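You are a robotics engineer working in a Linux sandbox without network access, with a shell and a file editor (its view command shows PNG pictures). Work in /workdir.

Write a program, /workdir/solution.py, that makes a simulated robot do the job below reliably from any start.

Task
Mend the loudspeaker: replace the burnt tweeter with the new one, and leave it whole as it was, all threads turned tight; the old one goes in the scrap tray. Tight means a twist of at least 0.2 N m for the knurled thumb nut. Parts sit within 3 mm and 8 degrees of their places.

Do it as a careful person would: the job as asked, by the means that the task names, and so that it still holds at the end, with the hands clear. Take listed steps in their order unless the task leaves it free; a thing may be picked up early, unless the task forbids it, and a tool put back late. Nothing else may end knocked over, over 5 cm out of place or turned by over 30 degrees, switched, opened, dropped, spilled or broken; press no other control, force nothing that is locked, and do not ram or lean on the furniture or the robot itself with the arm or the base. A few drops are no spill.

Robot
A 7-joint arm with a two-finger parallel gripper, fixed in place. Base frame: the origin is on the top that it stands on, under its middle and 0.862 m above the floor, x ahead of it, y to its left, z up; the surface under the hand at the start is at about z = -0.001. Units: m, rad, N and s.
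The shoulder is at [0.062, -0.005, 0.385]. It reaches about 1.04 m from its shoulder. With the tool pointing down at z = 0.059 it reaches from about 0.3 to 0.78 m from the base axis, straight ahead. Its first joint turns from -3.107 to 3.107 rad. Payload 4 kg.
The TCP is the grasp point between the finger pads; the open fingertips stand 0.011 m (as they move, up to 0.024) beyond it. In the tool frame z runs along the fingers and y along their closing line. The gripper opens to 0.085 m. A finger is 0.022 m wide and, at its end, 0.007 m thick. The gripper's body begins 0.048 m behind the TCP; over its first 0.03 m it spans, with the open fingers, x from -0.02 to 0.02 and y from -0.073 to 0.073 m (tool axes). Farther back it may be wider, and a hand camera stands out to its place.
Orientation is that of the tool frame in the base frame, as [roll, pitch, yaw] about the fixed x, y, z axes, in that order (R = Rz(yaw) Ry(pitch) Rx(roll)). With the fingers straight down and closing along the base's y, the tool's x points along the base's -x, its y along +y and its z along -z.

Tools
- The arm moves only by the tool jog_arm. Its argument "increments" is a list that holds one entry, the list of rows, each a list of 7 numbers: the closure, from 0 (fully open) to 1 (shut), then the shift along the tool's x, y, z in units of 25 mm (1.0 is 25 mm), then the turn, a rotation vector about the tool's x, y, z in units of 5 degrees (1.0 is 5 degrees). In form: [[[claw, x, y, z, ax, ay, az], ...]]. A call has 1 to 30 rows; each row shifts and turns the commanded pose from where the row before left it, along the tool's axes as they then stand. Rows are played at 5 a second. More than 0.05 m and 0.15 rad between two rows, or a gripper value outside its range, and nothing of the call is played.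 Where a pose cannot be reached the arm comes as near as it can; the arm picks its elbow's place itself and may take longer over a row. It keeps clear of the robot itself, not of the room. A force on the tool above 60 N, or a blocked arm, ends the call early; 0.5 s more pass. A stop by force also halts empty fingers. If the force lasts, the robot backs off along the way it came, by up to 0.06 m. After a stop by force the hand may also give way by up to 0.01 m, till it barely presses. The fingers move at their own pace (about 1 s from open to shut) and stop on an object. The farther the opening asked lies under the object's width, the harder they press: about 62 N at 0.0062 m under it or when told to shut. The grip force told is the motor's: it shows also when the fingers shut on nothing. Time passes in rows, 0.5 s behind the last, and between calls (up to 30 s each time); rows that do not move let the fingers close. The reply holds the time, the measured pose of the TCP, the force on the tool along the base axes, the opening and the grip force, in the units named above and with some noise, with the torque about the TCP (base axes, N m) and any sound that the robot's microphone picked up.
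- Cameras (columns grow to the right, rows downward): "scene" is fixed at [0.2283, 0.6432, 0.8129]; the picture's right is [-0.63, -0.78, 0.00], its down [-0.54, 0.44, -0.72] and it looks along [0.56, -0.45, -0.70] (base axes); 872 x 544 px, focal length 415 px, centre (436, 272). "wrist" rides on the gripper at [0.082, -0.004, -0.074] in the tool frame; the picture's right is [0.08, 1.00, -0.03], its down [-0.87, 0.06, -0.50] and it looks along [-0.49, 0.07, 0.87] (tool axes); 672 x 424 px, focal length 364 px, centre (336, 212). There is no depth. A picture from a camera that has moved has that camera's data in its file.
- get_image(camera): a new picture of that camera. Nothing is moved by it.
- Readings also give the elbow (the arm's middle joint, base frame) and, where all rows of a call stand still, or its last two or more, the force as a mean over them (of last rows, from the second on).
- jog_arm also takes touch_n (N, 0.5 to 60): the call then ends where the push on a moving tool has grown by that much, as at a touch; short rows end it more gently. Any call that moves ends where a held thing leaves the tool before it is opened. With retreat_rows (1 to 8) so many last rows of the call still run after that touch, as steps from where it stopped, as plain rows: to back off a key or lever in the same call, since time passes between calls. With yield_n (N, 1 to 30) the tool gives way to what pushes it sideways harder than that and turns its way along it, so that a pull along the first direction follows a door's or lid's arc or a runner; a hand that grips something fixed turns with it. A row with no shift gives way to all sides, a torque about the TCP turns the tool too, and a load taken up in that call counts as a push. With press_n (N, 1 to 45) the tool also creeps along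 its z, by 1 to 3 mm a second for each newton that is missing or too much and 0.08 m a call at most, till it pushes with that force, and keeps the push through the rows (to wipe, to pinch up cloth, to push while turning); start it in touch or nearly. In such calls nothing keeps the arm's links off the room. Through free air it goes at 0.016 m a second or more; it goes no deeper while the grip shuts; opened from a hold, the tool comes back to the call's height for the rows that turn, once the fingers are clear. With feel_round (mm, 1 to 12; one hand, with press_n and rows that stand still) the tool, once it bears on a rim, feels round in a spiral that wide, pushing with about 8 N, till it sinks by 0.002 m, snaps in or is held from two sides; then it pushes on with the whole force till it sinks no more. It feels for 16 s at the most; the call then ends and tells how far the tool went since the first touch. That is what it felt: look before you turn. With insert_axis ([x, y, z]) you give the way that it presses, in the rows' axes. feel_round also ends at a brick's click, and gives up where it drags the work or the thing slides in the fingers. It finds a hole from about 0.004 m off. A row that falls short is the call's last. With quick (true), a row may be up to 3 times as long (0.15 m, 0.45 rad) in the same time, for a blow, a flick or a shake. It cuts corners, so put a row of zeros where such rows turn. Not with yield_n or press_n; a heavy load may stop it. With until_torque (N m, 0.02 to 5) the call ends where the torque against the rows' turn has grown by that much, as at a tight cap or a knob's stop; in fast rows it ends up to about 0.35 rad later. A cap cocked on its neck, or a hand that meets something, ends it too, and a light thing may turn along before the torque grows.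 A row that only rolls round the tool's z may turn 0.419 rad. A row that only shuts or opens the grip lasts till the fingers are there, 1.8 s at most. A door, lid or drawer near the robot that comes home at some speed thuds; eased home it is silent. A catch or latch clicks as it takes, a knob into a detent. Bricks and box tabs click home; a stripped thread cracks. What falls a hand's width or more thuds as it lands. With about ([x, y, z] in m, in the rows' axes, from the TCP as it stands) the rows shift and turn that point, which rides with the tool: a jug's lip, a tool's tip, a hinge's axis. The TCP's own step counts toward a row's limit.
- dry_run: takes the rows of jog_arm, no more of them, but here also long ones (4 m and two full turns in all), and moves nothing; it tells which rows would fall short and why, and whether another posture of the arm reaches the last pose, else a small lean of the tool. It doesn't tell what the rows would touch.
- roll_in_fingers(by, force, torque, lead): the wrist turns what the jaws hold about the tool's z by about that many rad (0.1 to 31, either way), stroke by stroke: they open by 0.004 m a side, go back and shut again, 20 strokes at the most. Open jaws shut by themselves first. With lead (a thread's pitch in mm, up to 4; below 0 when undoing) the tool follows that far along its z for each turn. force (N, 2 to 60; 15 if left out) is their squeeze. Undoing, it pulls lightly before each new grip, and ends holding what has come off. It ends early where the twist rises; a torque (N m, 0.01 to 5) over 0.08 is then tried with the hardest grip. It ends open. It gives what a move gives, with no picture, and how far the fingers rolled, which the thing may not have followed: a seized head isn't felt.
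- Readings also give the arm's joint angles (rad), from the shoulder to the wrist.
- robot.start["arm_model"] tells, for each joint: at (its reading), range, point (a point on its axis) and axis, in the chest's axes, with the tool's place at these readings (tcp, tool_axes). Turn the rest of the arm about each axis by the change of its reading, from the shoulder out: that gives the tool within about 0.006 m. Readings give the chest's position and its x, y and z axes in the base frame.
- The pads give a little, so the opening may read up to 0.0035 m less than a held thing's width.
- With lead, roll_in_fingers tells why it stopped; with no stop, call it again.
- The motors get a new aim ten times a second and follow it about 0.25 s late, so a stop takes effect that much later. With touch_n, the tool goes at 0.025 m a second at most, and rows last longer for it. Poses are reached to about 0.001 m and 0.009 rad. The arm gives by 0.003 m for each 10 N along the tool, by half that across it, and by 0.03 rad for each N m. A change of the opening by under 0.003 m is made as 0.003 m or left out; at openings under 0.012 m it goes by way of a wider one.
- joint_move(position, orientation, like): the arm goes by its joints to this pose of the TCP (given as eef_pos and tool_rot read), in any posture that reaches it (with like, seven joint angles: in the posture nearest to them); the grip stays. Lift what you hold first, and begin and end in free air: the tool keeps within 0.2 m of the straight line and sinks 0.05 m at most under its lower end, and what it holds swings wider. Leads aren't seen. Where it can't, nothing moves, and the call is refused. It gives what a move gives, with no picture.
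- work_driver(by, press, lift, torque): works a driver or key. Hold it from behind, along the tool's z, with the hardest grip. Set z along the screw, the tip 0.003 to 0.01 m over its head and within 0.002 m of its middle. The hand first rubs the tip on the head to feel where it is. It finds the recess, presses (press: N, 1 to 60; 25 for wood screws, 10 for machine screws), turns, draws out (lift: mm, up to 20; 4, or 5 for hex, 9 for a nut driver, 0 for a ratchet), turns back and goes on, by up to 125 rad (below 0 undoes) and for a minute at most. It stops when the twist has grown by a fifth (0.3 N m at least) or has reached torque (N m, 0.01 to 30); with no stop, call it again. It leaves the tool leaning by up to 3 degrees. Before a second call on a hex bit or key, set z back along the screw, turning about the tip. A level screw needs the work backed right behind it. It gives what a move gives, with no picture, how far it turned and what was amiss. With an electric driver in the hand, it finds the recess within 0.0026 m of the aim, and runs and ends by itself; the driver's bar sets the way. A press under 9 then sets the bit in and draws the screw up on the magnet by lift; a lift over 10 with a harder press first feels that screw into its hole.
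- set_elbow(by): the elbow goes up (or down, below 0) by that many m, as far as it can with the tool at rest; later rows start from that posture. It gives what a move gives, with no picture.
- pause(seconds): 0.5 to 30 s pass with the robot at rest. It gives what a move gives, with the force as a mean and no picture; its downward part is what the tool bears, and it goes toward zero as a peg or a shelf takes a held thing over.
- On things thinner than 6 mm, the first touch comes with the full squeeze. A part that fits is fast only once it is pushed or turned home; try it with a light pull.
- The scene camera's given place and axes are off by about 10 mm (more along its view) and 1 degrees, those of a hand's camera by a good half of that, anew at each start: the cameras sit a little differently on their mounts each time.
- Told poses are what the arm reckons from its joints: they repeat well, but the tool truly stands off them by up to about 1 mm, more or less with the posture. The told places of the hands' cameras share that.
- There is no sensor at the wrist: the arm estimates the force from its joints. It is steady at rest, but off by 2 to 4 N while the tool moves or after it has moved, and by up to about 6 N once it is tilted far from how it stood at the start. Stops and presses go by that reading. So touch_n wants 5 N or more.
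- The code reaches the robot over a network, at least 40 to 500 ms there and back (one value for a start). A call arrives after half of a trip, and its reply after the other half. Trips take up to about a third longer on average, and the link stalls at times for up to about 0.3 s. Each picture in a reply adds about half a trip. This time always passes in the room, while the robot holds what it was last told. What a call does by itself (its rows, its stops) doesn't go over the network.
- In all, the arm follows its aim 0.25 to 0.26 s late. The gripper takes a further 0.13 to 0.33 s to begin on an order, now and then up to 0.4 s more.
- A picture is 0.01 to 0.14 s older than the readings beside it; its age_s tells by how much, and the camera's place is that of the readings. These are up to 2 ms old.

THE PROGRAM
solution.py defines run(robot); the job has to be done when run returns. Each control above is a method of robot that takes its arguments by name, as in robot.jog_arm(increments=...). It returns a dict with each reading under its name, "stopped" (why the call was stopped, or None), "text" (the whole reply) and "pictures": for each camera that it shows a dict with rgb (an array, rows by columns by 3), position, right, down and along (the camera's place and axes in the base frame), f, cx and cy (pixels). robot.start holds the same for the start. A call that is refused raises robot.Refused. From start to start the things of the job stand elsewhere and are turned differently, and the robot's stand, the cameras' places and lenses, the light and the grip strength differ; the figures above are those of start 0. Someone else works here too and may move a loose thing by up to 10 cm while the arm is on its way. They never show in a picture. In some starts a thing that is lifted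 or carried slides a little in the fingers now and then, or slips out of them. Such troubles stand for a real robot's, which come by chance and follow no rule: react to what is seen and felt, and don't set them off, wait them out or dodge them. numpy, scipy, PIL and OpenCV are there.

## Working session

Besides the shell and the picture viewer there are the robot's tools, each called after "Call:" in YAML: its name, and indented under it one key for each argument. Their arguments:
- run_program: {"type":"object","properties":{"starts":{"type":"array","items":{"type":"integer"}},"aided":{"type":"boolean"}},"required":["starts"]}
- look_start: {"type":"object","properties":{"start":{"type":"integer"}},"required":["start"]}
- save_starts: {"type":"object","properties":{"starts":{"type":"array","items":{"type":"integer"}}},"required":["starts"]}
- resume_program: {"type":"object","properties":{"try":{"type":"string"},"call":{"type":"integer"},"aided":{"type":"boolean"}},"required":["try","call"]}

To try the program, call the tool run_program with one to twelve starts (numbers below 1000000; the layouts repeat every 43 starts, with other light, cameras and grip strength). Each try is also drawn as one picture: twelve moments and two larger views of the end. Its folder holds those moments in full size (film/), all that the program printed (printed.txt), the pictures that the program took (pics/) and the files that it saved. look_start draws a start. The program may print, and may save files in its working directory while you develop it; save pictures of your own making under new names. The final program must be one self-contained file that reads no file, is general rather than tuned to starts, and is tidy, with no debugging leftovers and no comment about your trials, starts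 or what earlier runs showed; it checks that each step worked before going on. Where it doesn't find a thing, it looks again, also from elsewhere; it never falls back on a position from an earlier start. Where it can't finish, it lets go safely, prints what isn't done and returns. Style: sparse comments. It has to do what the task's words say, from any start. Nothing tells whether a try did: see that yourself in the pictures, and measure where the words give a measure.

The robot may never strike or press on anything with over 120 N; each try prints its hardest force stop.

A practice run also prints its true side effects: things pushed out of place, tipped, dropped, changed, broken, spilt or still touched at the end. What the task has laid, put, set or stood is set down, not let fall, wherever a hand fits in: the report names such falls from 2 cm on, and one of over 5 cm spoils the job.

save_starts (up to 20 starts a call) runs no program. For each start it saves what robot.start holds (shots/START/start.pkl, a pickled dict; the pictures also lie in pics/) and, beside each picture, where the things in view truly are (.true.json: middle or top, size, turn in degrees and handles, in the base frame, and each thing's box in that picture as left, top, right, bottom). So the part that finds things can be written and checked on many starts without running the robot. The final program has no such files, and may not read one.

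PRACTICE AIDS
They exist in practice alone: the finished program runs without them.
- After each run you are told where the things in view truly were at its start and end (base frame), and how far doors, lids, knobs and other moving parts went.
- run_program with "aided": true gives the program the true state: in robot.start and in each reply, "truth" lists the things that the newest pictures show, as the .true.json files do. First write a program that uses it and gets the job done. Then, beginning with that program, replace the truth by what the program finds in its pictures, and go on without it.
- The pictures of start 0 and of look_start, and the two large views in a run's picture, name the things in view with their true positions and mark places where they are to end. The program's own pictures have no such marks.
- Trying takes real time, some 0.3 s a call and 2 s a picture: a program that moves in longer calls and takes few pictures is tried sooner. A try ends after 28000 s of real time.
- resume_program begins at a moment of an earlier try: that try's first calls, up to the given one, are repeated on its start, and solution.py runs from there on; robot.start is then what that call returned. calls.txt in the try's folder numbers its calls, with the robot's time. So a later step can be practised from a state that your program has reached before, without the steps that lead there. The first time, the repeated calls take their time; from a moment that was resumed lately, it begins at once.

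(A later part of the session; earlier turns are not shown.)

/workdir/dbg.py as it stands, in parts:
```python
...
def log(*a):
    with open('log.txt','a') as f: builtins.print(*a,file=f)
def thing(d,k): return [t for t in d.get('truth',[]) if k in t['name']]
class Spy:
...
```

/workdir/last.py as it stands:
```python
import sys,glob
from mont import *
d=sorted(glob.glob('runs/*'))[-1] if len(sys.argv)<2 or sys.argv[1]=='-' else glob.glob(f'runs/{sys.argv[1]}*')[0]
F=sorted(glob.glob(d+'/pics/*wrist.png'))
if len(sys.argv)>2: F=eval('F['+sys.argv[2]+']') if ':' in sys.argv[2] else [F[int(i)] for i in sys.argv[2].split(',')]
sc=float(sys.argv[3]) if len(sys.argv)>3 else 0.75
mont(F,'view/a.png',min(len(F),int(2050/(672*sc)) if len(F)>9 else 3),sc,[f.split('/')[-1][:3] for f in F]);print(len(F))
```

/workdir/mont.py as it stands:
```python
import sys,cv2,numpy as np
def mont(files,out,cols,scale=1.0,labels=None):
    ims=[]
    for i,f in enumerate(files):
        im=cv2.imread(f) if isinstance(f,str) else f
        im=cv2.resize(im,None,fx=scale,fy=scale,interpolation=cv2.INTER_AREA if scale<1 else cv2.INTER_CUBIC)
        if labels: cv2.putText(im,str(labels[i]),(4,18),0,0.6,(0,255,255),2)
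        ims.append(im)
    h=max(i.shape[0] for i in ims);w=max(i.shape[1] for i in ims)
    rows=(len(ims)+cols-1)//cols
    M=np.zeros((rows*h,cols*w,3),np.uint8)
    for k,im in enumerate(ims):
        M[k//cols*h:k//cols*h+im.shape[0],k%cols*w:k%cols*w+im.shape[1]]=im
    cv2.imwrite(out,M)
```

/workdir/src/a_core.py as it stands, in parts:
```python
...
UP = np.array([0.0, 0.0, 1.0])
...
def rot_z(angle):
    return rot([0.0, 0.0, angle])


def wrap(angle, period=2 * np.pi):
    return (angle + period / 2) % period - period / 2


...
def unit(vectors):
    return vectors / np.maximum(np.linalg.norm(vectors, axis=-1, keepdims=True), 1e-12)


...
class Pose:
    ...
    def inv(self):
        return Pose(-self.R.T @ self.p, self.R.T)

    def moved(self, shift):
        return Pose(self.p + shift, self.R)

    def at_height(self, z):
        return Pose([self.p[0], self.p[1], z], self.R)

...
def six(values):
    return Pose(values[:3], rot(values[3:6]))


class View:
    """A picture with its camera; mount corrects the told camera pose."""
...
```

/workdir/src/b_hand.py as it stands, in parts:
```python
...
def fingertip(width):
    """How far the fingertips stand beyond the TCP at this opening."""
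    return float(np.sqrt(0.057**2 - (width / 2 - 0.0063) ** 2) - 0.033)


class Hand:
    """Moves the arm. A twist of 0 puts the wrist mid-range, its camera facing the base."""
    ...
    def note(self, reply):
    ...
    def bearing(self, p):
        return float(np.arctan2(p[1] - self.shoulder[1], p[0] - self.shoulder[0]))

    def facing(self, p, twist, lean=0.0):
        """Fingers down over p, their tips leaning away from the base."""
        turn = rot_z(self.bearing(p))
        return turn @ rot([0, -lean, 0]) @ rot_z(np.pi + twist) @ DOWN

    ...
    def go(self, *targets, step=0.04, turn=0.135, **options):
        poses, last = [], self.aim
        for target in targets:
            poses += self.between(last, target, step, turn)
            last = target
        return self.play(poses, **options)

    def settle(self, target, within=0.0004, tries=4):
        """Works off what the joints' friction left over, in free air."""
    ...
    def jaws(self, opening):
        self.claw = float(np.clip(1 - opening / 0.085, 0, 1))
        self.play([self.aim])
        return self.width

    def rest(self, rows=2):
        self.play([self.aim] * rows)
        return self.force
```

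```bash
cd /workdir; d=$(ls -d runs/* | tail -1); sed -n 11,75p $d/log.txt | sed -E 's/books[^|]*\| //; s/new t[^|]*\| //; s/\| burnt.*//' | cut -c1-170
```

```text
11 PIC tweet [0.528, -0.003, 0.126] -172 0 | knurl [0.521, 0.045, 0.137] -22 0 | knurl [0.535, -0.052, 0.137] -158 0 
[ 0.0007  0.0006  0.0006 -0.0037 -0.0028  0.0084  0.0032  0.0023  0.0031 -0.0073 -0.0087  0.0055] 0.9519306540583137
12 16.1 jog_ 3  [0.5218, 0.0458, 0.1847] F [1.7, -1.1, -1.7] Tz -0.1 w 0.0341 0.1 j3/7 -0.309 0.86  
13 PIC tweet [0.528, -0.003, 0.126] -172 0 | knurl [0.521, 0.045, 0.137] -22 0 | knurl [0.535, -0.052, 0.137] -158 0 
14 21.5 jog_ 23  [0.5218, 0.046, 0.1849] F [0.5, -1.2, -0.1] Tz -0.08 w 0.0341 0.0 j3/7 0.541 -1.587  
15 PIC tweet [0.528, -0.003, 0.126] -172 0 | knurl [0.521, 0.045, 0.137] -22 0 | knurl [0.535, -0.052, 0.137] -158 0 
16 23.3 jog_ 5 touch=8 [0.5218, 0.0459, 0.1596] F [1.6, -0.2, -0.2] Tz -0.11 w 0.0341 0.1 j3/7 0.513 -1.562  
17 PIC tweet [0.528, -0.003, 0.126] -172 0 | knurl [0.521, 0.045, 0.137] -22 0 | knurl [0.535, -0.052, 0.137] -158 0 
18 24.9 jog_ 1  [0.5217, 0.0461, 0.16] F [1.24, -0.59, 0.0] Tz -0.11 w 0.026 61.8 j3/7 0.513 -1.56  
19 28.5 jog_ 10  [0.5215, 0.0453, 0.1604] F [0.2, -2.2, 1.2] Tz -0.2 w 0.026 62.1 j3/7 -1.028 1.194  
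20 29.8 jog_ 1  [0.5215, 0.0454, 0.1604] F [1.72, -1.97, 1.27] Tz -0.25 w 0.0335 0.1 j3/7 -1.026 1.196  
21 33.6 jog_ 11  [0.5218, 0.0465, 0.1608] F [0.5, -2.4, 0.0] Tz -0.16 w 0.0335 0.1 j3/7 0.92 -1.278  
22 35.3 jog_ 1  [0.5218, 0.0462, 0.1607] F [0.61, -2.48, -0.07] Tz -0.19 w 0.0257 61.9 j3/7 0.918 -1.279  
23 38.9 jog_ 10  [0.5214, 0.0455, 0.1608] F [-3.6, -3.7, 2.1] Tz -0.17 w 0.0257 61.0 j3/7 -1.004 1.213  
24 40.8 jog_ 1  [0.5214, 0.0455, 0.1608] F [-0.36, -2.46, -0.26] Tz -0.13 w 0.0335 0.0 j3/7 -1.004 1.216  
25 44.6 jog_ 11  [0.5217, 0.0464, 0.161] F [2.7, 0.1, 0.2] Tz -0.03 w 0.0335 0.0 j3/7 1.026 -1.211  
26 46.1 jog_ 1  [0.5217, 0.0462, 0.161] F [3.05, 0.26, 0.2] Tz -0.02 w 0.026 61.7 j3/7 1.025 -1.211  
27 49.5 jog_ 10  [0.5214, 0.0454, 0.1614] F [-0.6, 0.1, -0.7] Tz -0.05 w 0.026 62.3 j3/7 -1.056 1.18  
28 50.8 jog_ 1  [0.5216, 0.0455, 0.1603] F [1.41, -0.84, -0.17] Tz -0.01 w 0.0335 0.1 j3/7 -1.054 1.185  
29 54.4 jog_ 11  [0.5224, 0.0465, 0.1609] F [0.8, -1.0, -1.4] Tz -0.06 w 0.0335 0.0 j3/7 1.052 -1.187  
30 55.8 jog_ 1  [0.5219, 0.0463, 0.1611] F [0.95, -0.42, -0.53] Tz -0.05 w 0.026 61.6 j3/7 1.049 -1.189  
31 59.2 jog_ 10  [0.5216, 0.0453, 0.1616] F [0.3, -1.2, 0.1] Tz -0.12 w 0.026 61.1 j3/7 -0.955 1.241  
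32 60.5 jog_ 1  [0.5216, 0.0453, 0.1615] F [1.7, -1.38, 0.37] Tz -0.11 w 0.0335 0.0 j3/7 -0.953 1.241  
33 64.2 jog_ 11  [0.5218, 0.0461, 0.1618] F [1.4, -3.1, -0.1] Tz -0.14 w 0.0335 0.0 j3/7 1.002 -1.218  
34 65.6 jog_ 1  [0.5215, 0.0459, 0.1615] F [0.95, -2.57, -0.27] Tz -0.13 w 0.026 61.8 j3/7 0.998 -1.218  
35 69.0 jog_ 10  [0.5214, 0.0455, 0.1622] F [-2.0, -1.7, 1.7] Tz -0.24 w 0.026 62.4 j3/7 -0.951 1.248  
36 70.0 jog_ 2  [0.5214, 0.0454, 0.1622] F [-2.3, -2.09, 2.16] Tz -0.22 w 0.026 62.1 j3/7 -0.953 1.248  
37 71.3 jog_ 3  [0.5214, 0.0454, 0.1622] F [0.4, -1.7, -8.7] Tz -0.19 w 0.026 61.4 j3/7 -0.953 1.248  
38 72.3 jog_ 2  [0.5214, 0.0454, 0.1623] F [-0.05, -1.73, -9.6] Tz -0.21 w 0.026 61.4 j3/7 -0.953 1.248  
39 PIC tweet [0.528, -0.003, 0.126] -172 0 | knurl [0.521, 0.045, 0.139] 46 0 | knurl [0.535, -0.052, 0.137] -158 0 
pull [  2.25   0.36 -11.76] 0.0010025837493508507
40 73.2 jog_ 1  [0.5215, 0.0454, 0.1623] F [-3.3, -3.4, 0.6] Tz -0.25 w 0.026 61.7 j3/7 -0.951 1.25  
41 74.5 jog_ 1  [0.5216, 0.0454, 0.161] F [-1.1, -2.18, 0.26] Tz -0.2 w 0.0332 0.1 j3/7 -0.949 1.248  
42 78.3 jog_ 11  [0.5221, 0.0462, 0.1612] F [0.2, -0.8, 0.0] Tz -0.14 w 0.0332 0.0 j3/7 1.002 -1.222  
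43 79.9 jog_ 1  [0.5218, 0.046, 0.1612] F [-0.24, -1.21, 0.05] Tz -0.14 w 0.0257 61.5 j3/7 0.997 -1.215  
44 83.4 jog_ 10  [0.5216, 0.0454, 0.1619] F [0.1, -0.9, -1.7] Tz -0.1 w 0.0257 62.0 j3/7 -0.951 1.248  
45 84.4 jog_ 2  [0.5216, 0.0453, 0.1619] F [0.13, -1.43, -1.59] Tz -0.1 w 0.0257 61.4 j3/7 -0.949 1.246  
46 85.6 jog_ 3  [0.5216, 0.0452, 0.1619] F [2.8, -1.1, -12.8] Tz -0.12 w 0.0257 61.7 j3/7 -0.949 1.248  
47 86.6 jog_ 2  [0.5216, 0.0453, 0.1619] F [2.0, -1.26, -13.73] Tz -0.14 w 0.0257 61.6 j3/7 -0.949 1.248  
48 PIC tweet [0.528, -0.003, 0.126] -172 0 | knurl [0.521, 0.045, 0.14] -86 0 | knurl [0.535, -0.052, 0.137] -158 0 
pull [  1.87   0.17 -12.14] 0.0002025837493508393
49 87.6 jog_ 1  [0.5216, 0.0453, 0.1619] F [-0.9, -1.7, -1.8] Tz -0.11 w 0.0257 62.3 j3/7 -0.949 1.25  
50 88.8 jog_ 1  [0.5218, 0.0453, 0.162] F [0.02, -1.5, -2.01] Tz -0.16 w 0.0335 0.2 j3/7 -0.949 1.25  
51 92.7 jog_ 11  [0.5217, 0.0462, 0.1622] F [1.4, -2.2, -2.0] Tz 0.0 w 0.0335 0.1 j3/7 0.977 -1.23  
52 94.1 jog_ 1  [0.5218, 0.0459, 0.1622] F [1.75, -2.29, -1.81] Tz 0.02 w 0.026 61.5 j3/7 0.976 -1.23  
53 97.6 jog_ 10  [0.5214, 0.0454, 0.1629] F [-1.1, -0.8, 0.1] Tz -0.09 w 0.026 61.8 j3/7 -1.004 1.21  
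54 98.6 jog_ 2  [0.5214, 0.0453, 0.1629] F [-0.64, -1.03, 0.71] Tz -0.09 w 0.026 61.7 j3/7 -1.004 1.21  
55 99.6 jog_ 2  [0.5214, 0.0453, 0.163] F [1.9, -0.5, -10.1] Tz -0.09 w 0.026 61.3 j3/7 -1.004 1.211  
56 100.6 jog_ 2  [0.5214, 0.0453, 0.163] F [1.59, -0.81, -10.81] Tz -0.11 w 0.026 61.6 j3/7 -1.004 1.211  
57 PIC tweet [0.528, -0.003, 0.126] -172 0 | knurl [0.521, 0.045, 0.141] 143 0 | knurl [0.535, -0.052, 0.137] -158 0 
pull [  2.23   0.22 -11.52] 0.0009025837493508567
58 101.6 jog_ 1  [0.5214, 0.0453, 0.1629] F [-1.2, -1.4, -2.1] Tz -0.12 w 0.026 62.1 j3/7 -1.004 1.21  
59 103.2 jog_ 1  [0.5216, 0.0454, 0.1615] F [-0.24, 0.41, -1.22] Tz -0.13 w 0.0335 0.2 j3/7 -1.004 1.216  
60 107.6 jog_ 11  [0.5215, 0.0449, 0.1624] F [-0.5, -1.7, -1.9] Tz -0.17 w 0.0335 0.1 j3/7 1.028 -1.199  
61 109.8 jog_ 1  [0.5215, 0.045, 0.1626] F [-1.03, -1.57, -1.66] Tz -0.15 w 0.026 61.3 j3/7 1.028 -1.203  
62 113.3 jog_ 10  [0.521, 0.0462, 0.1632] F [-1.6, -0.3, 1.5] Tz -0.25 w 0.026 61.6 j3/7 -1.031 1.206  
63 114.3 jog_ 2  [0.521, 0.0462, 0.1632] F [-1.99, -0.4, 1.71] Tz -0.22 w 0.026 61.5 j3/7 -1.033 1.208  
64 115.5 jog_ 3  [0.521, 0.0461, 0.1632] F [-1.2, 0.8, -6.9] Tz -0.21 w 0.026 61.2 j3/7 -1.031 1.206  
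65 116.5 jog_ 2  [0.5211, 0.0461, 0.1632] F [-0.65, 1.13, -8.32] Tz -0.23 w 0.026 61.7 j3/7 -1.031 1.206  
66 PIC tweet [0.528, -0.003, 0.126] -172 0 | knurl [0.521, 0.045, 0.141] 13 0 | knurl [0.536, -0.052, 0.137] -158 0 
pull [  1.34   1.53 -10.03] 0.0007025837493508623
67 117.5 jog_ 1  [0.5211, 0.0461, 0.1632] F [-3.2, 0.5, 0.3] Tz -0.23 w 0.026 61.9 j3/7 -1.031 1.206  
68 119.4 jog_ 1  [0.5211, 0.0461, 0.1632] F [0.61, -0.62, -1.18] Tz -0.19 w 0.0332 0.1 j3/7 -1.03 1.206  
69 123.1 jog_ 11  [0.5214, 0.0462, 0.1624] F [1.4, -1.8, -2.8] Tz -0.01 w 0.0332 0.2 j3/7 0.925 -1.267  
70 124.7 jog_ 1  [0.5217, 0.0457, 0.1624] F [1.88, -1.37, -2.73] Tz -0.03 w 0.026 61.5 j3/7 0.922 -1.267  
```

```bash
cd /workdir; d=runs/008_start0; grep -n pull $d/log.txt | cut -c1-60; awk '$1>=73 && $1<=88 || $1>=164' $d/log.txt | grep -v pull| sed -E 's/books[^|]*\| //; s/new t[^|]*\| //; s/knurl[^|]*\| //g; s/j3.7 [-0-9.]+ [-0-9.]+//; s/the force on the tool changed.*//; s/, /,/g' | cut -c1-150; python3 last.py - 13,14,15,16,28,29,31,32,34,36,37,38,39,46,47,48 0.75
```

```text
41:pull [  2.25   0.36 -11.76] 0.0010025837493508507
51:pull [  1.87   0.17 -12.14] 0.0002025837493508393
61:pull [  2.23   0.22 -11.52] 0.0009025837493508567
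71:pull [  1.34   1.53 -10.03] 0.0007025837493508623
81:pull [ 1.61 -1.37 -1.17] 0.0038025837493508375
124:pull [ 4.01 -0.79 -7.15] 0.0004025837493508613
134:pull [ 2.19  0.39 -8.83] 2.5837493508613224e-06
144:pull [  4.23  -1.36 -11.08] 0.00020258374935085057
154:pull [-1.36  0.64 -2.11] 0.0033025837493508535
[ 0.0007  0.0006  0.0006 -0.0037 -0.0028  0.0084  0.0032  0.0023  0.0031 -0.0073 -0.0087  0.0055] 0.9519306540583137
73 130.4 jog_ 3  [0.5217,0.0457,0.1671] F [1.9,-1.5,-1.0] Tz -0.21 w 0.026 61.5   
74 131.4 jog_ 2  [0.5217,0.0458,0.1667] F [1.82,-1.54,-1.12] Tz -0.21 w 0.026 61.4   
75 PIC tweet [0.528,-0.003,0.126] -172 0 | burnt [0.528,-0.003,0.122] -172 0
76 133.0 jog_ 4 touch=10 [0.5216,0.0456,0.1818] F [1.2,-3.1,-2.5] Tz -0.13 w 0.026 61.8   
77 PIC tweet [0.528,-0.003,0.126] -172 0 | burnt [0.528,-0.003,0.122] -172 0
78 136.8 jog_ 15  [0.5728,0.0603,0.1812] F [0.0,-1.8,0.2] Tz -0.1 w 0.026 61.1   
79 PIC tweet [0.528,-0.003,0.126] -172 0 | burnt [0.528,-0.003,0.122] -172 0
80 137.8 jog_ 1  [0.5723,0.0605,0.1531] F [0.6,-2.0,-1.9] Tz -0.12 w 0.026 61.3   
81 140.4 jog_ 10 touch=5 [0.5721,0.0602,0.1471] F [1.8,-1.3,0.0] Tz -0.13 w 0.026 62.6  stopped in row 10: 
82 PIC tweet [0.528,-0.003,0.126] -172 0 | burnt [0.528,-0.003,0.122] -172 0
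83 142.0 jog_ 1  [0.5721,0.0603,0.147] F [2.09,-1.29,-0.25] Tz -0.13 w 0.0397 0.0   
84 143.1 jog_ 2  [0.573,0.0595,0.1888] F [1.3,-0.8,-2.2] Tz -0.2 w 0.0397 0.0   
85 PIC tweet [0.528,-0.003,0.126] -172 0 | burnt [0.528,-0.003,0.122] -172 0
86 145.2 jog_ 7  [0.5347,-0.0513,0.1848] F [0.6,0.0,-1.3] Tz 0.01 w 0.0335 0.1   
87 PIC tweet [0.528,-0.003,0.126] -172 0 | burnt [0.528,-0.003,0.122] -172 0
88 150.6 jog_ 23  [0.5357,-0.051,0.1849] F [-0.3,-1.6,-0.7] Tz -0.21 w 0.0335 0.0   
164 PIC tweet [0.528,-0.002,0.126] -172 0 | burnt [0.528,-0.002,0.122] -172 0
165 272.8 jog_ 6 touch=8 [0.529,-0.0021,0.144] F [0.5,-2.3,-0.1] Tz -0.08 w 0.0701 0.0   
166 274.7 jog_ 1  [0.5289,-0.0018,0.144] F [1.03,-2.16,0.35] Tz -0.08 w 0.0564 59.0   
167 PIC tweet [0.528,-0.002,0.126] -172 0 | burnt [0.528,-0.002,0.122] -172 0
168 277.1 jog_ 8 touch=12 [0.5289,-0.0018,0.1746] F [0.9,-0.3,-2.1] Tz -0.12 w 0.0564 58.7   
169 PIC tweet [0.529,-0.002,0.156] -172 0 | burnt [0.528,-0.002,0.122] -172 0
170 278.8 jog_ 4  [0.4043,-0.0544,0.1745] F [2.5,-0.2,0.2] Tz -0.32 w 0.0564 58.9   
171 PIC tweet [0.404,-0.055,0.156] -172 0 | burnt [0.528,-0.002,0.122] -172 0
172 281.2 jog_ 4  [0.4053,-0.0549,0.0383] F [1.3,-1.4,-2.1] Tz -0.22 w 0.0564 59.0   
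173 284.0 jog_ 12 touch=5 [0.4053,-0.0555,0.0305] F [1.5,-0.6,-2.1] Tz -0.09 w 0.0564 59.2  stopped in row 11: 
174 285.4 jog_ 1  [0.4053,-0.0555,0.0305] F [1.73,-0.77,-2.83] Tz -0.07 w 0.0753 0.2   
175 286.4 jog_ 2  [0.4048,-0.0549,0.0708] F [0.1,-1.0,-2.3] Tz -0.08 w 0.0753 0.1   
176 PIC tweet [0.405,-0.056,0.012] -172 0 | burnt [0.528,-0.002,0.122] -172 0
177 287.8 jog_ 3  [0.4052,-0.0544,0.1894] F [0.8,-2.1,-2.1] Tz -0.18 w 0.0753 0.2   
178 PIC tweet [0.405,-0.056,0.012] -172 0 | burnt [0.528,-0.002,0.122] -172 0
179 291.5 jog_ 14  [0.4863,0.0021,0.1659] F [0.5,-2.0,-2.1] Tz -0.08 w 0.0853 0.0   
180 PIC tweet [0.405,-0.056,0.012] -172 0 | burnt [0.528,-0.002,0.122] -172 0
181 293.5 jog_ 4  [0.4943,0.0013,0.188] F [1.2,-0.1,-2.1] Tz -0.11 w 0.0853 0.1   
182 PIC tweet [0.405,-0.056,0.012] -172 0 | burnt [0.528,-0.002,0.122] -172 0
183 295.1 jog_ 3  [0.5192,-0.0009,0.1823] F [0.2,-1.1,-2.0] Tz -0.24 w 0.0552 0.1   
184 PIC tweet [0.405,-0.056,0.012] -172 0 | burnt [0.528,-0.002,0.122] -172 0
185 297.1 jog_ 6 touch=8 [0.5199,-0.0015,0.1527] F [0.6,-0.5,-1.4] Tz -0.13 w 0.0552 0.1   
186 299.9 jog_ 1  [0.5194,-0.0016,0.1527] F [1.37,-0.35,0.05] Tz -0.19 w 0.0375 58.3   
187 301.5 jog_ 9 touch=15 [0.5187,-0.0007,0.1743] F [2.2,-1.5,-2.6] Tz -0.21 w 0.0109 1.0  stopped in row 6: the held thing left the tool; the command
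188 PIC tweet [0.405,-0.056,0.012] -172 0 | burnt [0.527,-0.002,0.122] -171 0
189 304.1 jog_ 9  [0.8402,0.0007,0.1739] F [1.1,-2.3,0.7] Tz -0.16 w 0.0 48.9   
190 PIC tweet [0.405,-0.056,0.012] -172 0 | burnt [0.527,-0.002,0.122] -171 0
191 305.6 jog_ 3  [0.8397,0.0015,0.0695] F [1.3,-0.1,-1.3] Tz -0.28 w 0.0 48.6   
192 308.3 jog_ 10 touch=6 [0.8397,0.0007,0.0539] F [2.3,-0.8,-1.4] Tz -0.21 w 0.0 49.1   
193 309.9 jog_ 1  [0.8402,0.0008,0.055] F [1.67,-1.54,-1.73] Tz -0.25 w 0.0552 0.0   
194 311.3 jog_ 4  [0.8393,0.0004,0.1884] F [2.4,-1.0,-2.8] Tz -0.29 w 0.0552 0.1   
195 PIC tweet [0.405,-0.056,0.012] -172 0 | burnt [0.527,-0.002,0.122] -171 0
196 314.0 jog_ 9  [0.4869,0.0013,0.1664] F [4.4,-1.0,-0.6] Tz -0.4 w 0.0853 0.1   
197 PIC tweet [0.405,-0.056,0.012] -172 0 | burnt [0.527,-0.002,0.122] -171 0
198 316.1 jog_ 4  [0.4952,0.0002,0.1886] F [0.8,-0.3,0.1] Tz -0.17 w 0.0853 0.0   
199 PIC tweet [0.405,-0.056,0.012] -172 0 | burnt [0.527,-0.002,0.122] -171 0
200 319.6 jog_ 13  [0.5305,-0.0359,0.1885] F [1.4,1.2,0.2] Tz -0.25 w 0.0853 0.1   
201 PIC tweet [0.405,-0.056,0.012] -172 0 | burnt [0.527,-0.002,0.122] -171 0
202 321.6 jog_ 5  [0.3556,0.0459,0.1903] F [3.4,-1.7,-1.9] Tz -0.19 w 0.0601 0.1   
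203 PIC tweet [0.405,-0.056,0.012] -172 0 | burnt [0.527,-0.002,0.122] -171 0
204 323.1 jog_ 3  [0.3552,0.0462,0.0824] F [1.3,-0.6,0.2] Tz -0.1 w 0.0601 0.0   
205 PIC tweet [0.405,-0.056,0.012] -172 0 | burnt [0.527,-0.002,0.122] -171 0
206 325.1 jog_ 6 touch=8 [0.3555,0.0459,0.0523] F [2.1,-2.3,1.4] Tz -0.05 w 0.0601 0.2   
207 326.9 jog_ 1  [0.3558,0.0458,0.0527] F [2.19,-2.14,1.61] Tz -0.05 w 0.0375 62.0   
208 PIC tweet [0.405,-0.056,0.012] -172 0 | burnt [0.527,-0.002,0.122] -171 0
209 329.0 jog_ 4  [0.3556,0.0454,0.1906] F [1.5,0.1,-2.9] Tz -0.29 w 0.0375 62.0   
210 PIC tweet [0.405,-0.056,0.012] -172 0 | burnt [0.527,-0.002,0.122] -171 0
211 330.8 jog_ 5  [0.5274,-0.0032,0.1781] F [-2.7,-2.5,-2.5] Tz -0.13 w 0.0375 61.9   
212 PIC tweet [0.405,-0.056,0.012] -172 0 | burnt [0.564,-0.013,0.122] -168 1
16
```

View /workdir/view/a.png

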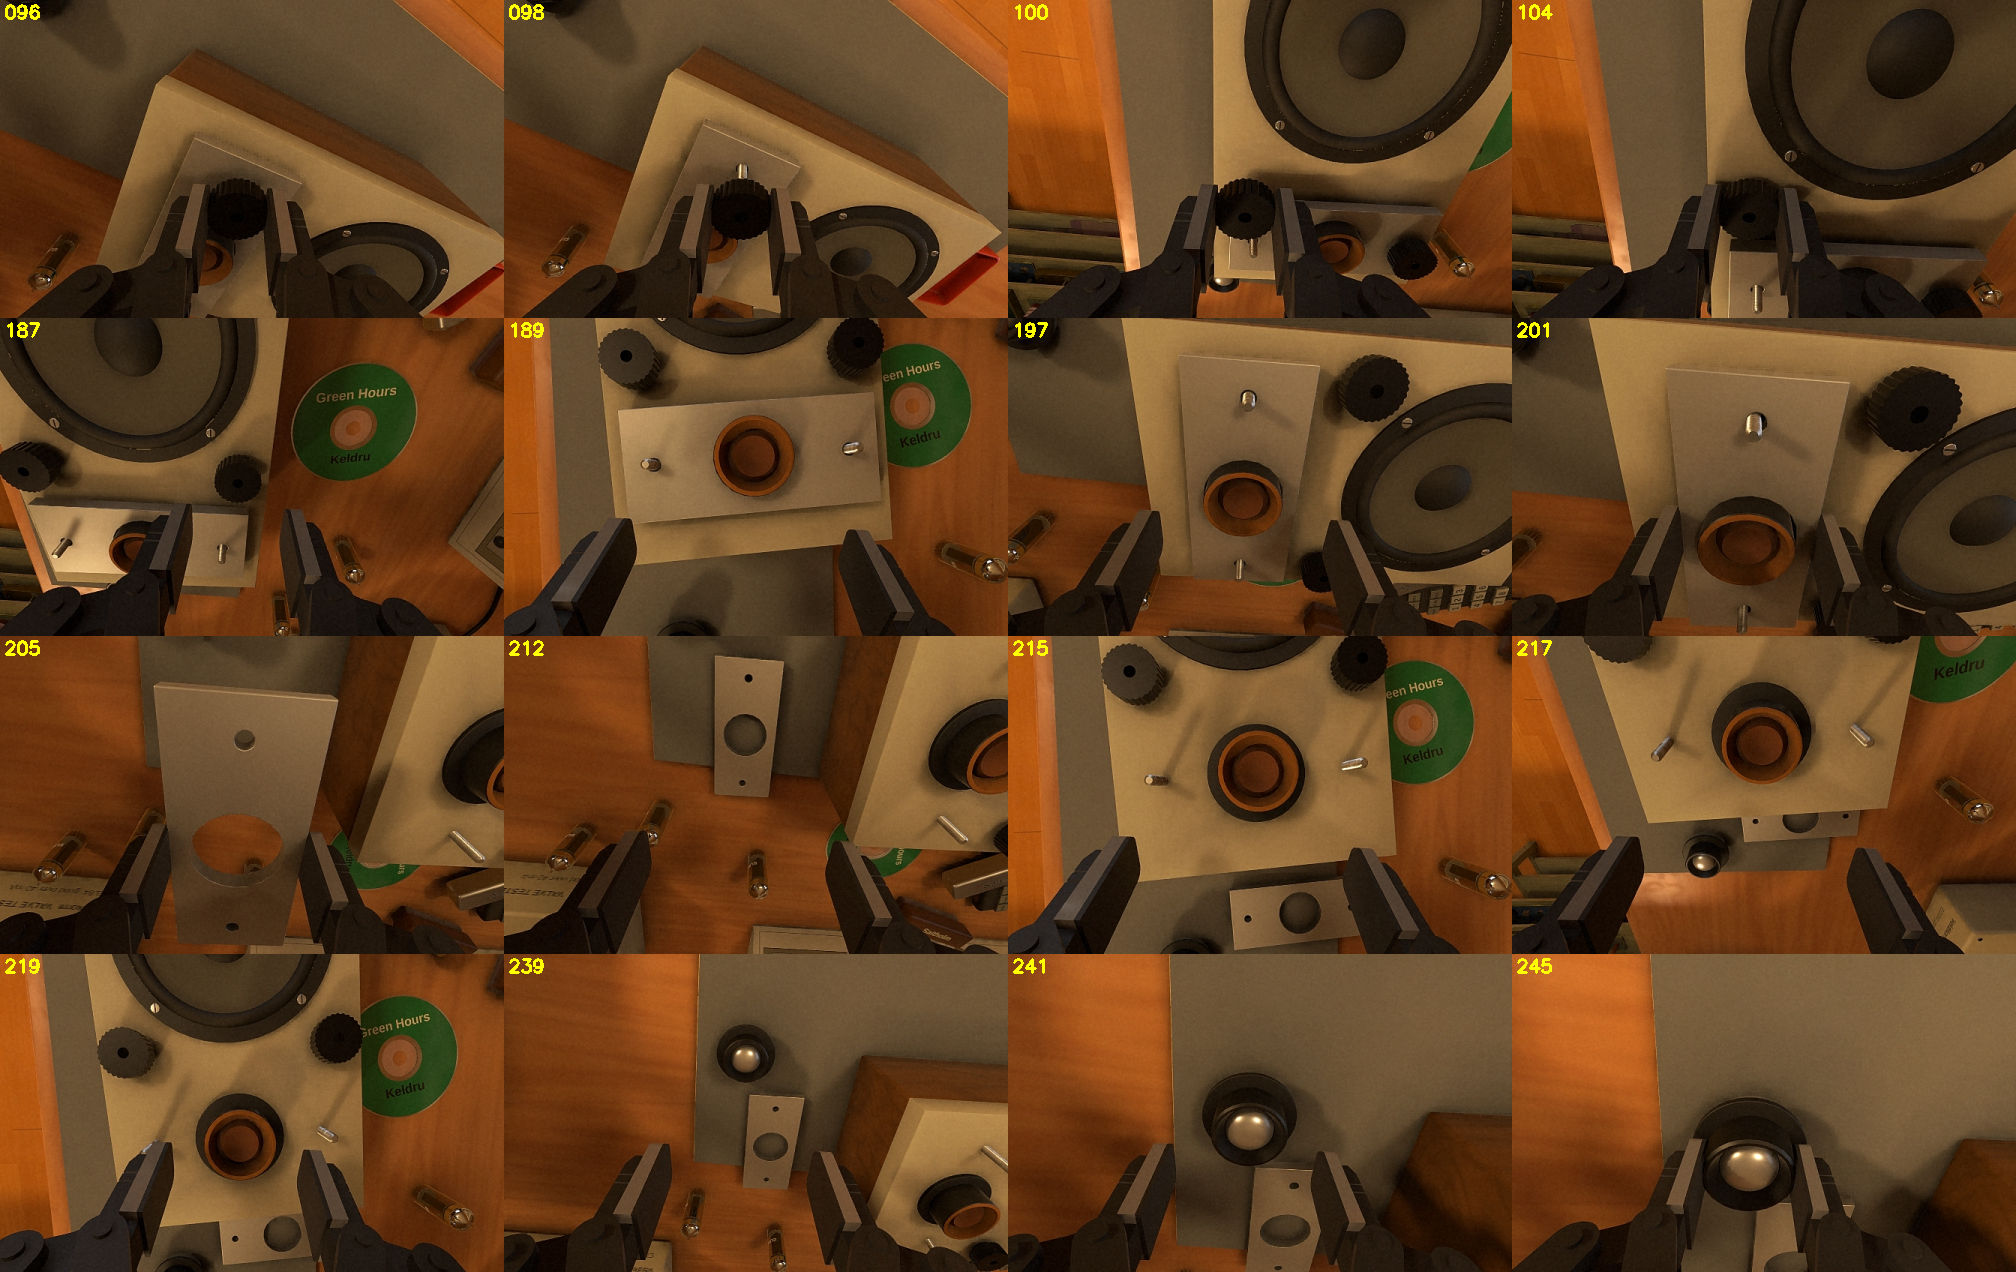

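```bash
cd /workdir; cat > exp2.py <<'E'

def run(robot):
    robot=Spy(robot); S=robot.start; h=Hand(robot)
    x=np.array([ 0.0007,0.0006,0.0006,-0.0037,-0.0028,0.0084,0.0032,0.0023,0.0031,-0.0073,-0.0087,0.0055])
    mount=six(x[6:]);s=.241/.24*(1+x[4]);k=.134/.133;zb=.008
    C=Pose([.528,-.003,zb+.11*k],rot_z(np.radians(8)))*six([*x[:3],0,0,x[3]])
    def snap(): return View(robot.get_image(camera='wrist')['pictures']['wrist'],mount)
    eye=h.tool.inv()*snap().camera
    def look(target,twist,dist,lean=0.,down=-.19):
        R=h.facing(target,twist,lean);P=Pose(target-R@eye(unit(np.array([0,down,1]))*dist),R)
        h.go(P);return snap()
    tw=np.pi/2+wrap(C.yaw-h.bearing(C.p),np.pi);R=h.facing(C.p,tw)
    tray=np.array([.849,.001,.012]);RL=h.facing(tray,0,.4)
    for depth in (.009,.012,.013):
        def grasp(top): return Pose(top-UP*depth*k-RL[:,2]*fingertip(.038),RL)
        g=grasp(C([0,0,.021*k]));h.jaws(.055)
        h.go(g.moved([0,0,.03]));h.go(g,step=.005,touch_n=8);h.jaws(0);snap()
        for z in (.003,.006,.01,.02,.04):
            h.go(g.moved([0,0,z]),step=.004);snap()
            if h.width<.03: break
        else: break
    t=grasp(tray+[0,0,.036*k]);h.go(t.at_height(h.aim.p[2]));snap();h.go(t.moved([0,0,.01]));h.go(t.moved([0,0,-.005]),step=.0015,touch_n=6);h.jaws(.055);h.go(t.at_height(.19));snap()
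    h.claw=0;look(C.p,0,.15,.5,-.05);look(C.p,0,.15);look(C.p,tw,.15)
    new=np.array(thing(robot.img,'new tw')[0]['centre'])
    N=Pose(new+[0,0,.004*k+fingertip(.038)],R);h.claw=1-.06/.085
    h.go(N.at_height(.19));h.go(N.moved([0,0,.03]));h.go(N,step=.005,touch_n=8);h.jaws(0);h.go(N.at_height(.2));snap()
    P=Pose(C([0,0,.007*k+fingertip(.038)]),R)
    h.go(P.at_height(.2));h.go(P.moved([0,0,.02]));h.settle(P.moved([0,0,.02]));snap();h.go(P.moved([0,0,-.004]),step=.002,touch_n=6);snap();h.jaws(.06);h.go(P.at_height(.19));snap()
    B=Pose([.4053,-.0555,.0308],R);h.claw=.1;h.go(B.at_height(.19));h.go(B.moved([0,0,.02]));h.settle(B.moved([0,0,.02]));h.go(B,step=.004);h.jaws(0);h.go(B.at_height(.18));snap()
    G=Pose([.5289,-.0018,.144],R);h.go(G.at_height(.18));h.go(G.moved([0,0,.023]));h.settle(G.moved([0,0,.023]));snap();h.go(G.moved([0,0,-.004]),step=.002,touch_n=6);snap();h.jaws(.07);h.go(G.at_height(.19));snap()
    zn=.0165*k+fingertip(.026)
    for side in (1,-1):
        p=C([0,side*.049*s,zn]); T=lambda t,dz=0:Pose(p+[0,0,dz],h.facing(p,t))
        P=Pose(C([.052*s,side*.056*s,zn-.0115*k]),h.facing(C.p,wrap(C.yaw-h.bearing(C.p),np.pi)))
        h.claw=1-.036/.085;h.go(P.at_height(.19));h.go(P.moved([0,0,.015]));h.settle(P.moved([0,0,.015]));snap();h.go(P,step=.004,touch_n=8);h.jaws(0);h.go(P.at_height(.18));snap()
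        h.go(T(2,.02));h.go(T(2,.015));h.settle(T(2,.015));snap();h.go(T(2,0),step=.0015,touch_n=5);snap()
        if side==1:
            for i in range(5):
                h.note(robot.roll_in_fingers(by=31,lead=.8,torque=.35));h.aim=h.tool;h.claw=1-h.width/.085;snap()
                log(h.reply['text'])
                if h.stopped: break
        else:
            z=h.tool.p[2]-p[2]
            for i in range(12):
                h.jaws(0);z=max(z-.0005,0)
                ok=h.go(T(-2,z),turn=.2,until_torque=.3);h.rest();snap();h.jaws(.033);h.rest()
                if not ok: break
                h.go(T(2,z),turn=.41)
        h.go(h.aim.at_height(.19));snap()
E
cat src/a_core.py src/b_hand.py src/c_fit.py dbg.py exp2.py > solution.py
```

```text
(no output)
```

Call:
resume_program:
  try: "008_start0"
  call: 182
  aided: true

```text
start 0: the program ran to its end; ended at 616 s after 195 calls; force stops 0; side effects: none; picture: runs/009_start0/film.png
truly, at the start (base frame, m): bookshelf loudspeaker cabinet middle [0.596, 0.007, 0.075], turned -172.0 degrees; new tweeter middle [0.356, 0.046, 0.026], turned -67.0 degrees; tweeter clamp bracket middle [0.528, -0.003, 0.126], turned -172.0 degrees; knurled thumb nut middle [0.521, 0.045, 0.137], turned -22.0 degrees; knurled thumb nut middle [0.535, -0.052, 0.137], turned -158.0 degrees; burnt tweeter middle [0.528, -0.003, 0.122], turned -172.0 degrees; scrap tray top [0.849, 0.001, 0.012], turned -75.0 degrees; power valve middle [0.451, -0.208, 0.032], turned -113.0 degrees; compact disc middle [0.594, -0.165, -0.001], turned -72.0 degrees; power valve middle [0.333, -0.158, 0.032], turned -85.0 degrees; repair board middle [0.614, 0.051, 0.003], turned -175.0 degrees; carbon record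 brush middle [0.742, -0.157, 0.018], turned 39.0 degrees; loudspeaker leaflet middle [0.695, -0.391, 0.158], turned -175.0 degrees; velvet record pad middle [0.719, -0.271, 0.018], turned -14.0 degrees; remote stop key middle [0.785, -0.186, 0.02], slid to -0.0 (shut 0.0, open 0.002); remote pause key middle [0.792, -0.203, 0.02], slid to -0.0 (shut 0.0, open 0.002)
truly, at the end (base frame, m): bookshelf loudspeaker cabinet middle [0.596, 0.008, 0.075], turned -172.0 degrees; new tweeter middle [0.529, -0.002, 0.122], turned -68.0 degrees; tweeter clamp bracket middle [0.529, -0.002, 0.127], turned -172.0 degrees; knurled thumb nut middle [0.522, 0.046, 0.142], turned -69.0 degrees; knurled thumb nut middle [0.535, -0.051, 0.135], turned 129.0 degrees; burnt tweeter middle [0.849, 0.0, 0.03], turned -170.0 degrees; scrap tray top [0.85, 0.002, 0.012], turned -75.0 degrees; repair board middle [0.614, 0.052, 0.003], turned -175.0 degrees; compact disc middle [0.594, -0.165, -0.001], turned -72.0 degrees; power valve middle [0.451, -0.208, 0.032], turned -113.0 degrees; power valve middle [0.333, -0.158, 0.032], turned -85.0 degrees; carbon record brush middle [0.742, -0.157, 0.018], turned 39.0 degrees; work bench middle drawer middle [0.555, -0.048, -0.14], slid to 0.0 (shut 0.0, open 0.387); velvet record pad middle [0.719, -0.271, 0.018], turned -14.0 degrees; power valve middle [0.248, -0.207, 0.032], turned -136.0 degrees; scrap tray middle [0.85, 0.002, 0.02], turned -75.0 degrees
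truly, parts that move: remote stop key slides from 0 (shut) to 2 (open) mm: -0 at the start, -0 to -0 on the way, -0 at the end; remote pause key slides from 0 (shut) to 2 (open) mm: -0 at the start, -0 to -0 on the way, -0 at the end; remote next key slides from 0 (shut) to 2 (open) mm: -0 at the start, -0 to -0 on the way, -0 at the end; work bench middle drawer slides from 0 (shut) to 387 (open) mm: 0 at the start, 0 to 0 on the way, 0 at the end; valve tester test key slides from 0 (shut) to 2 (open) mm: -0 at the start, -0 to -0 on the way, -0 at the end; record washer suction lips slides from 0 (shut) to 3 (open) mm: -0 at the start, -0 to -0 on the way, -0 at the end; record washer suction arm turns from 0 (shut) to 54 (open) degrees: 0 at the start, 0 to 0 on the way, 0 at the end; remote track six key slides from 0 (shut) to 2 (open) mm: -0 at the start, -0 to -0 on the way, -0 at the end
```

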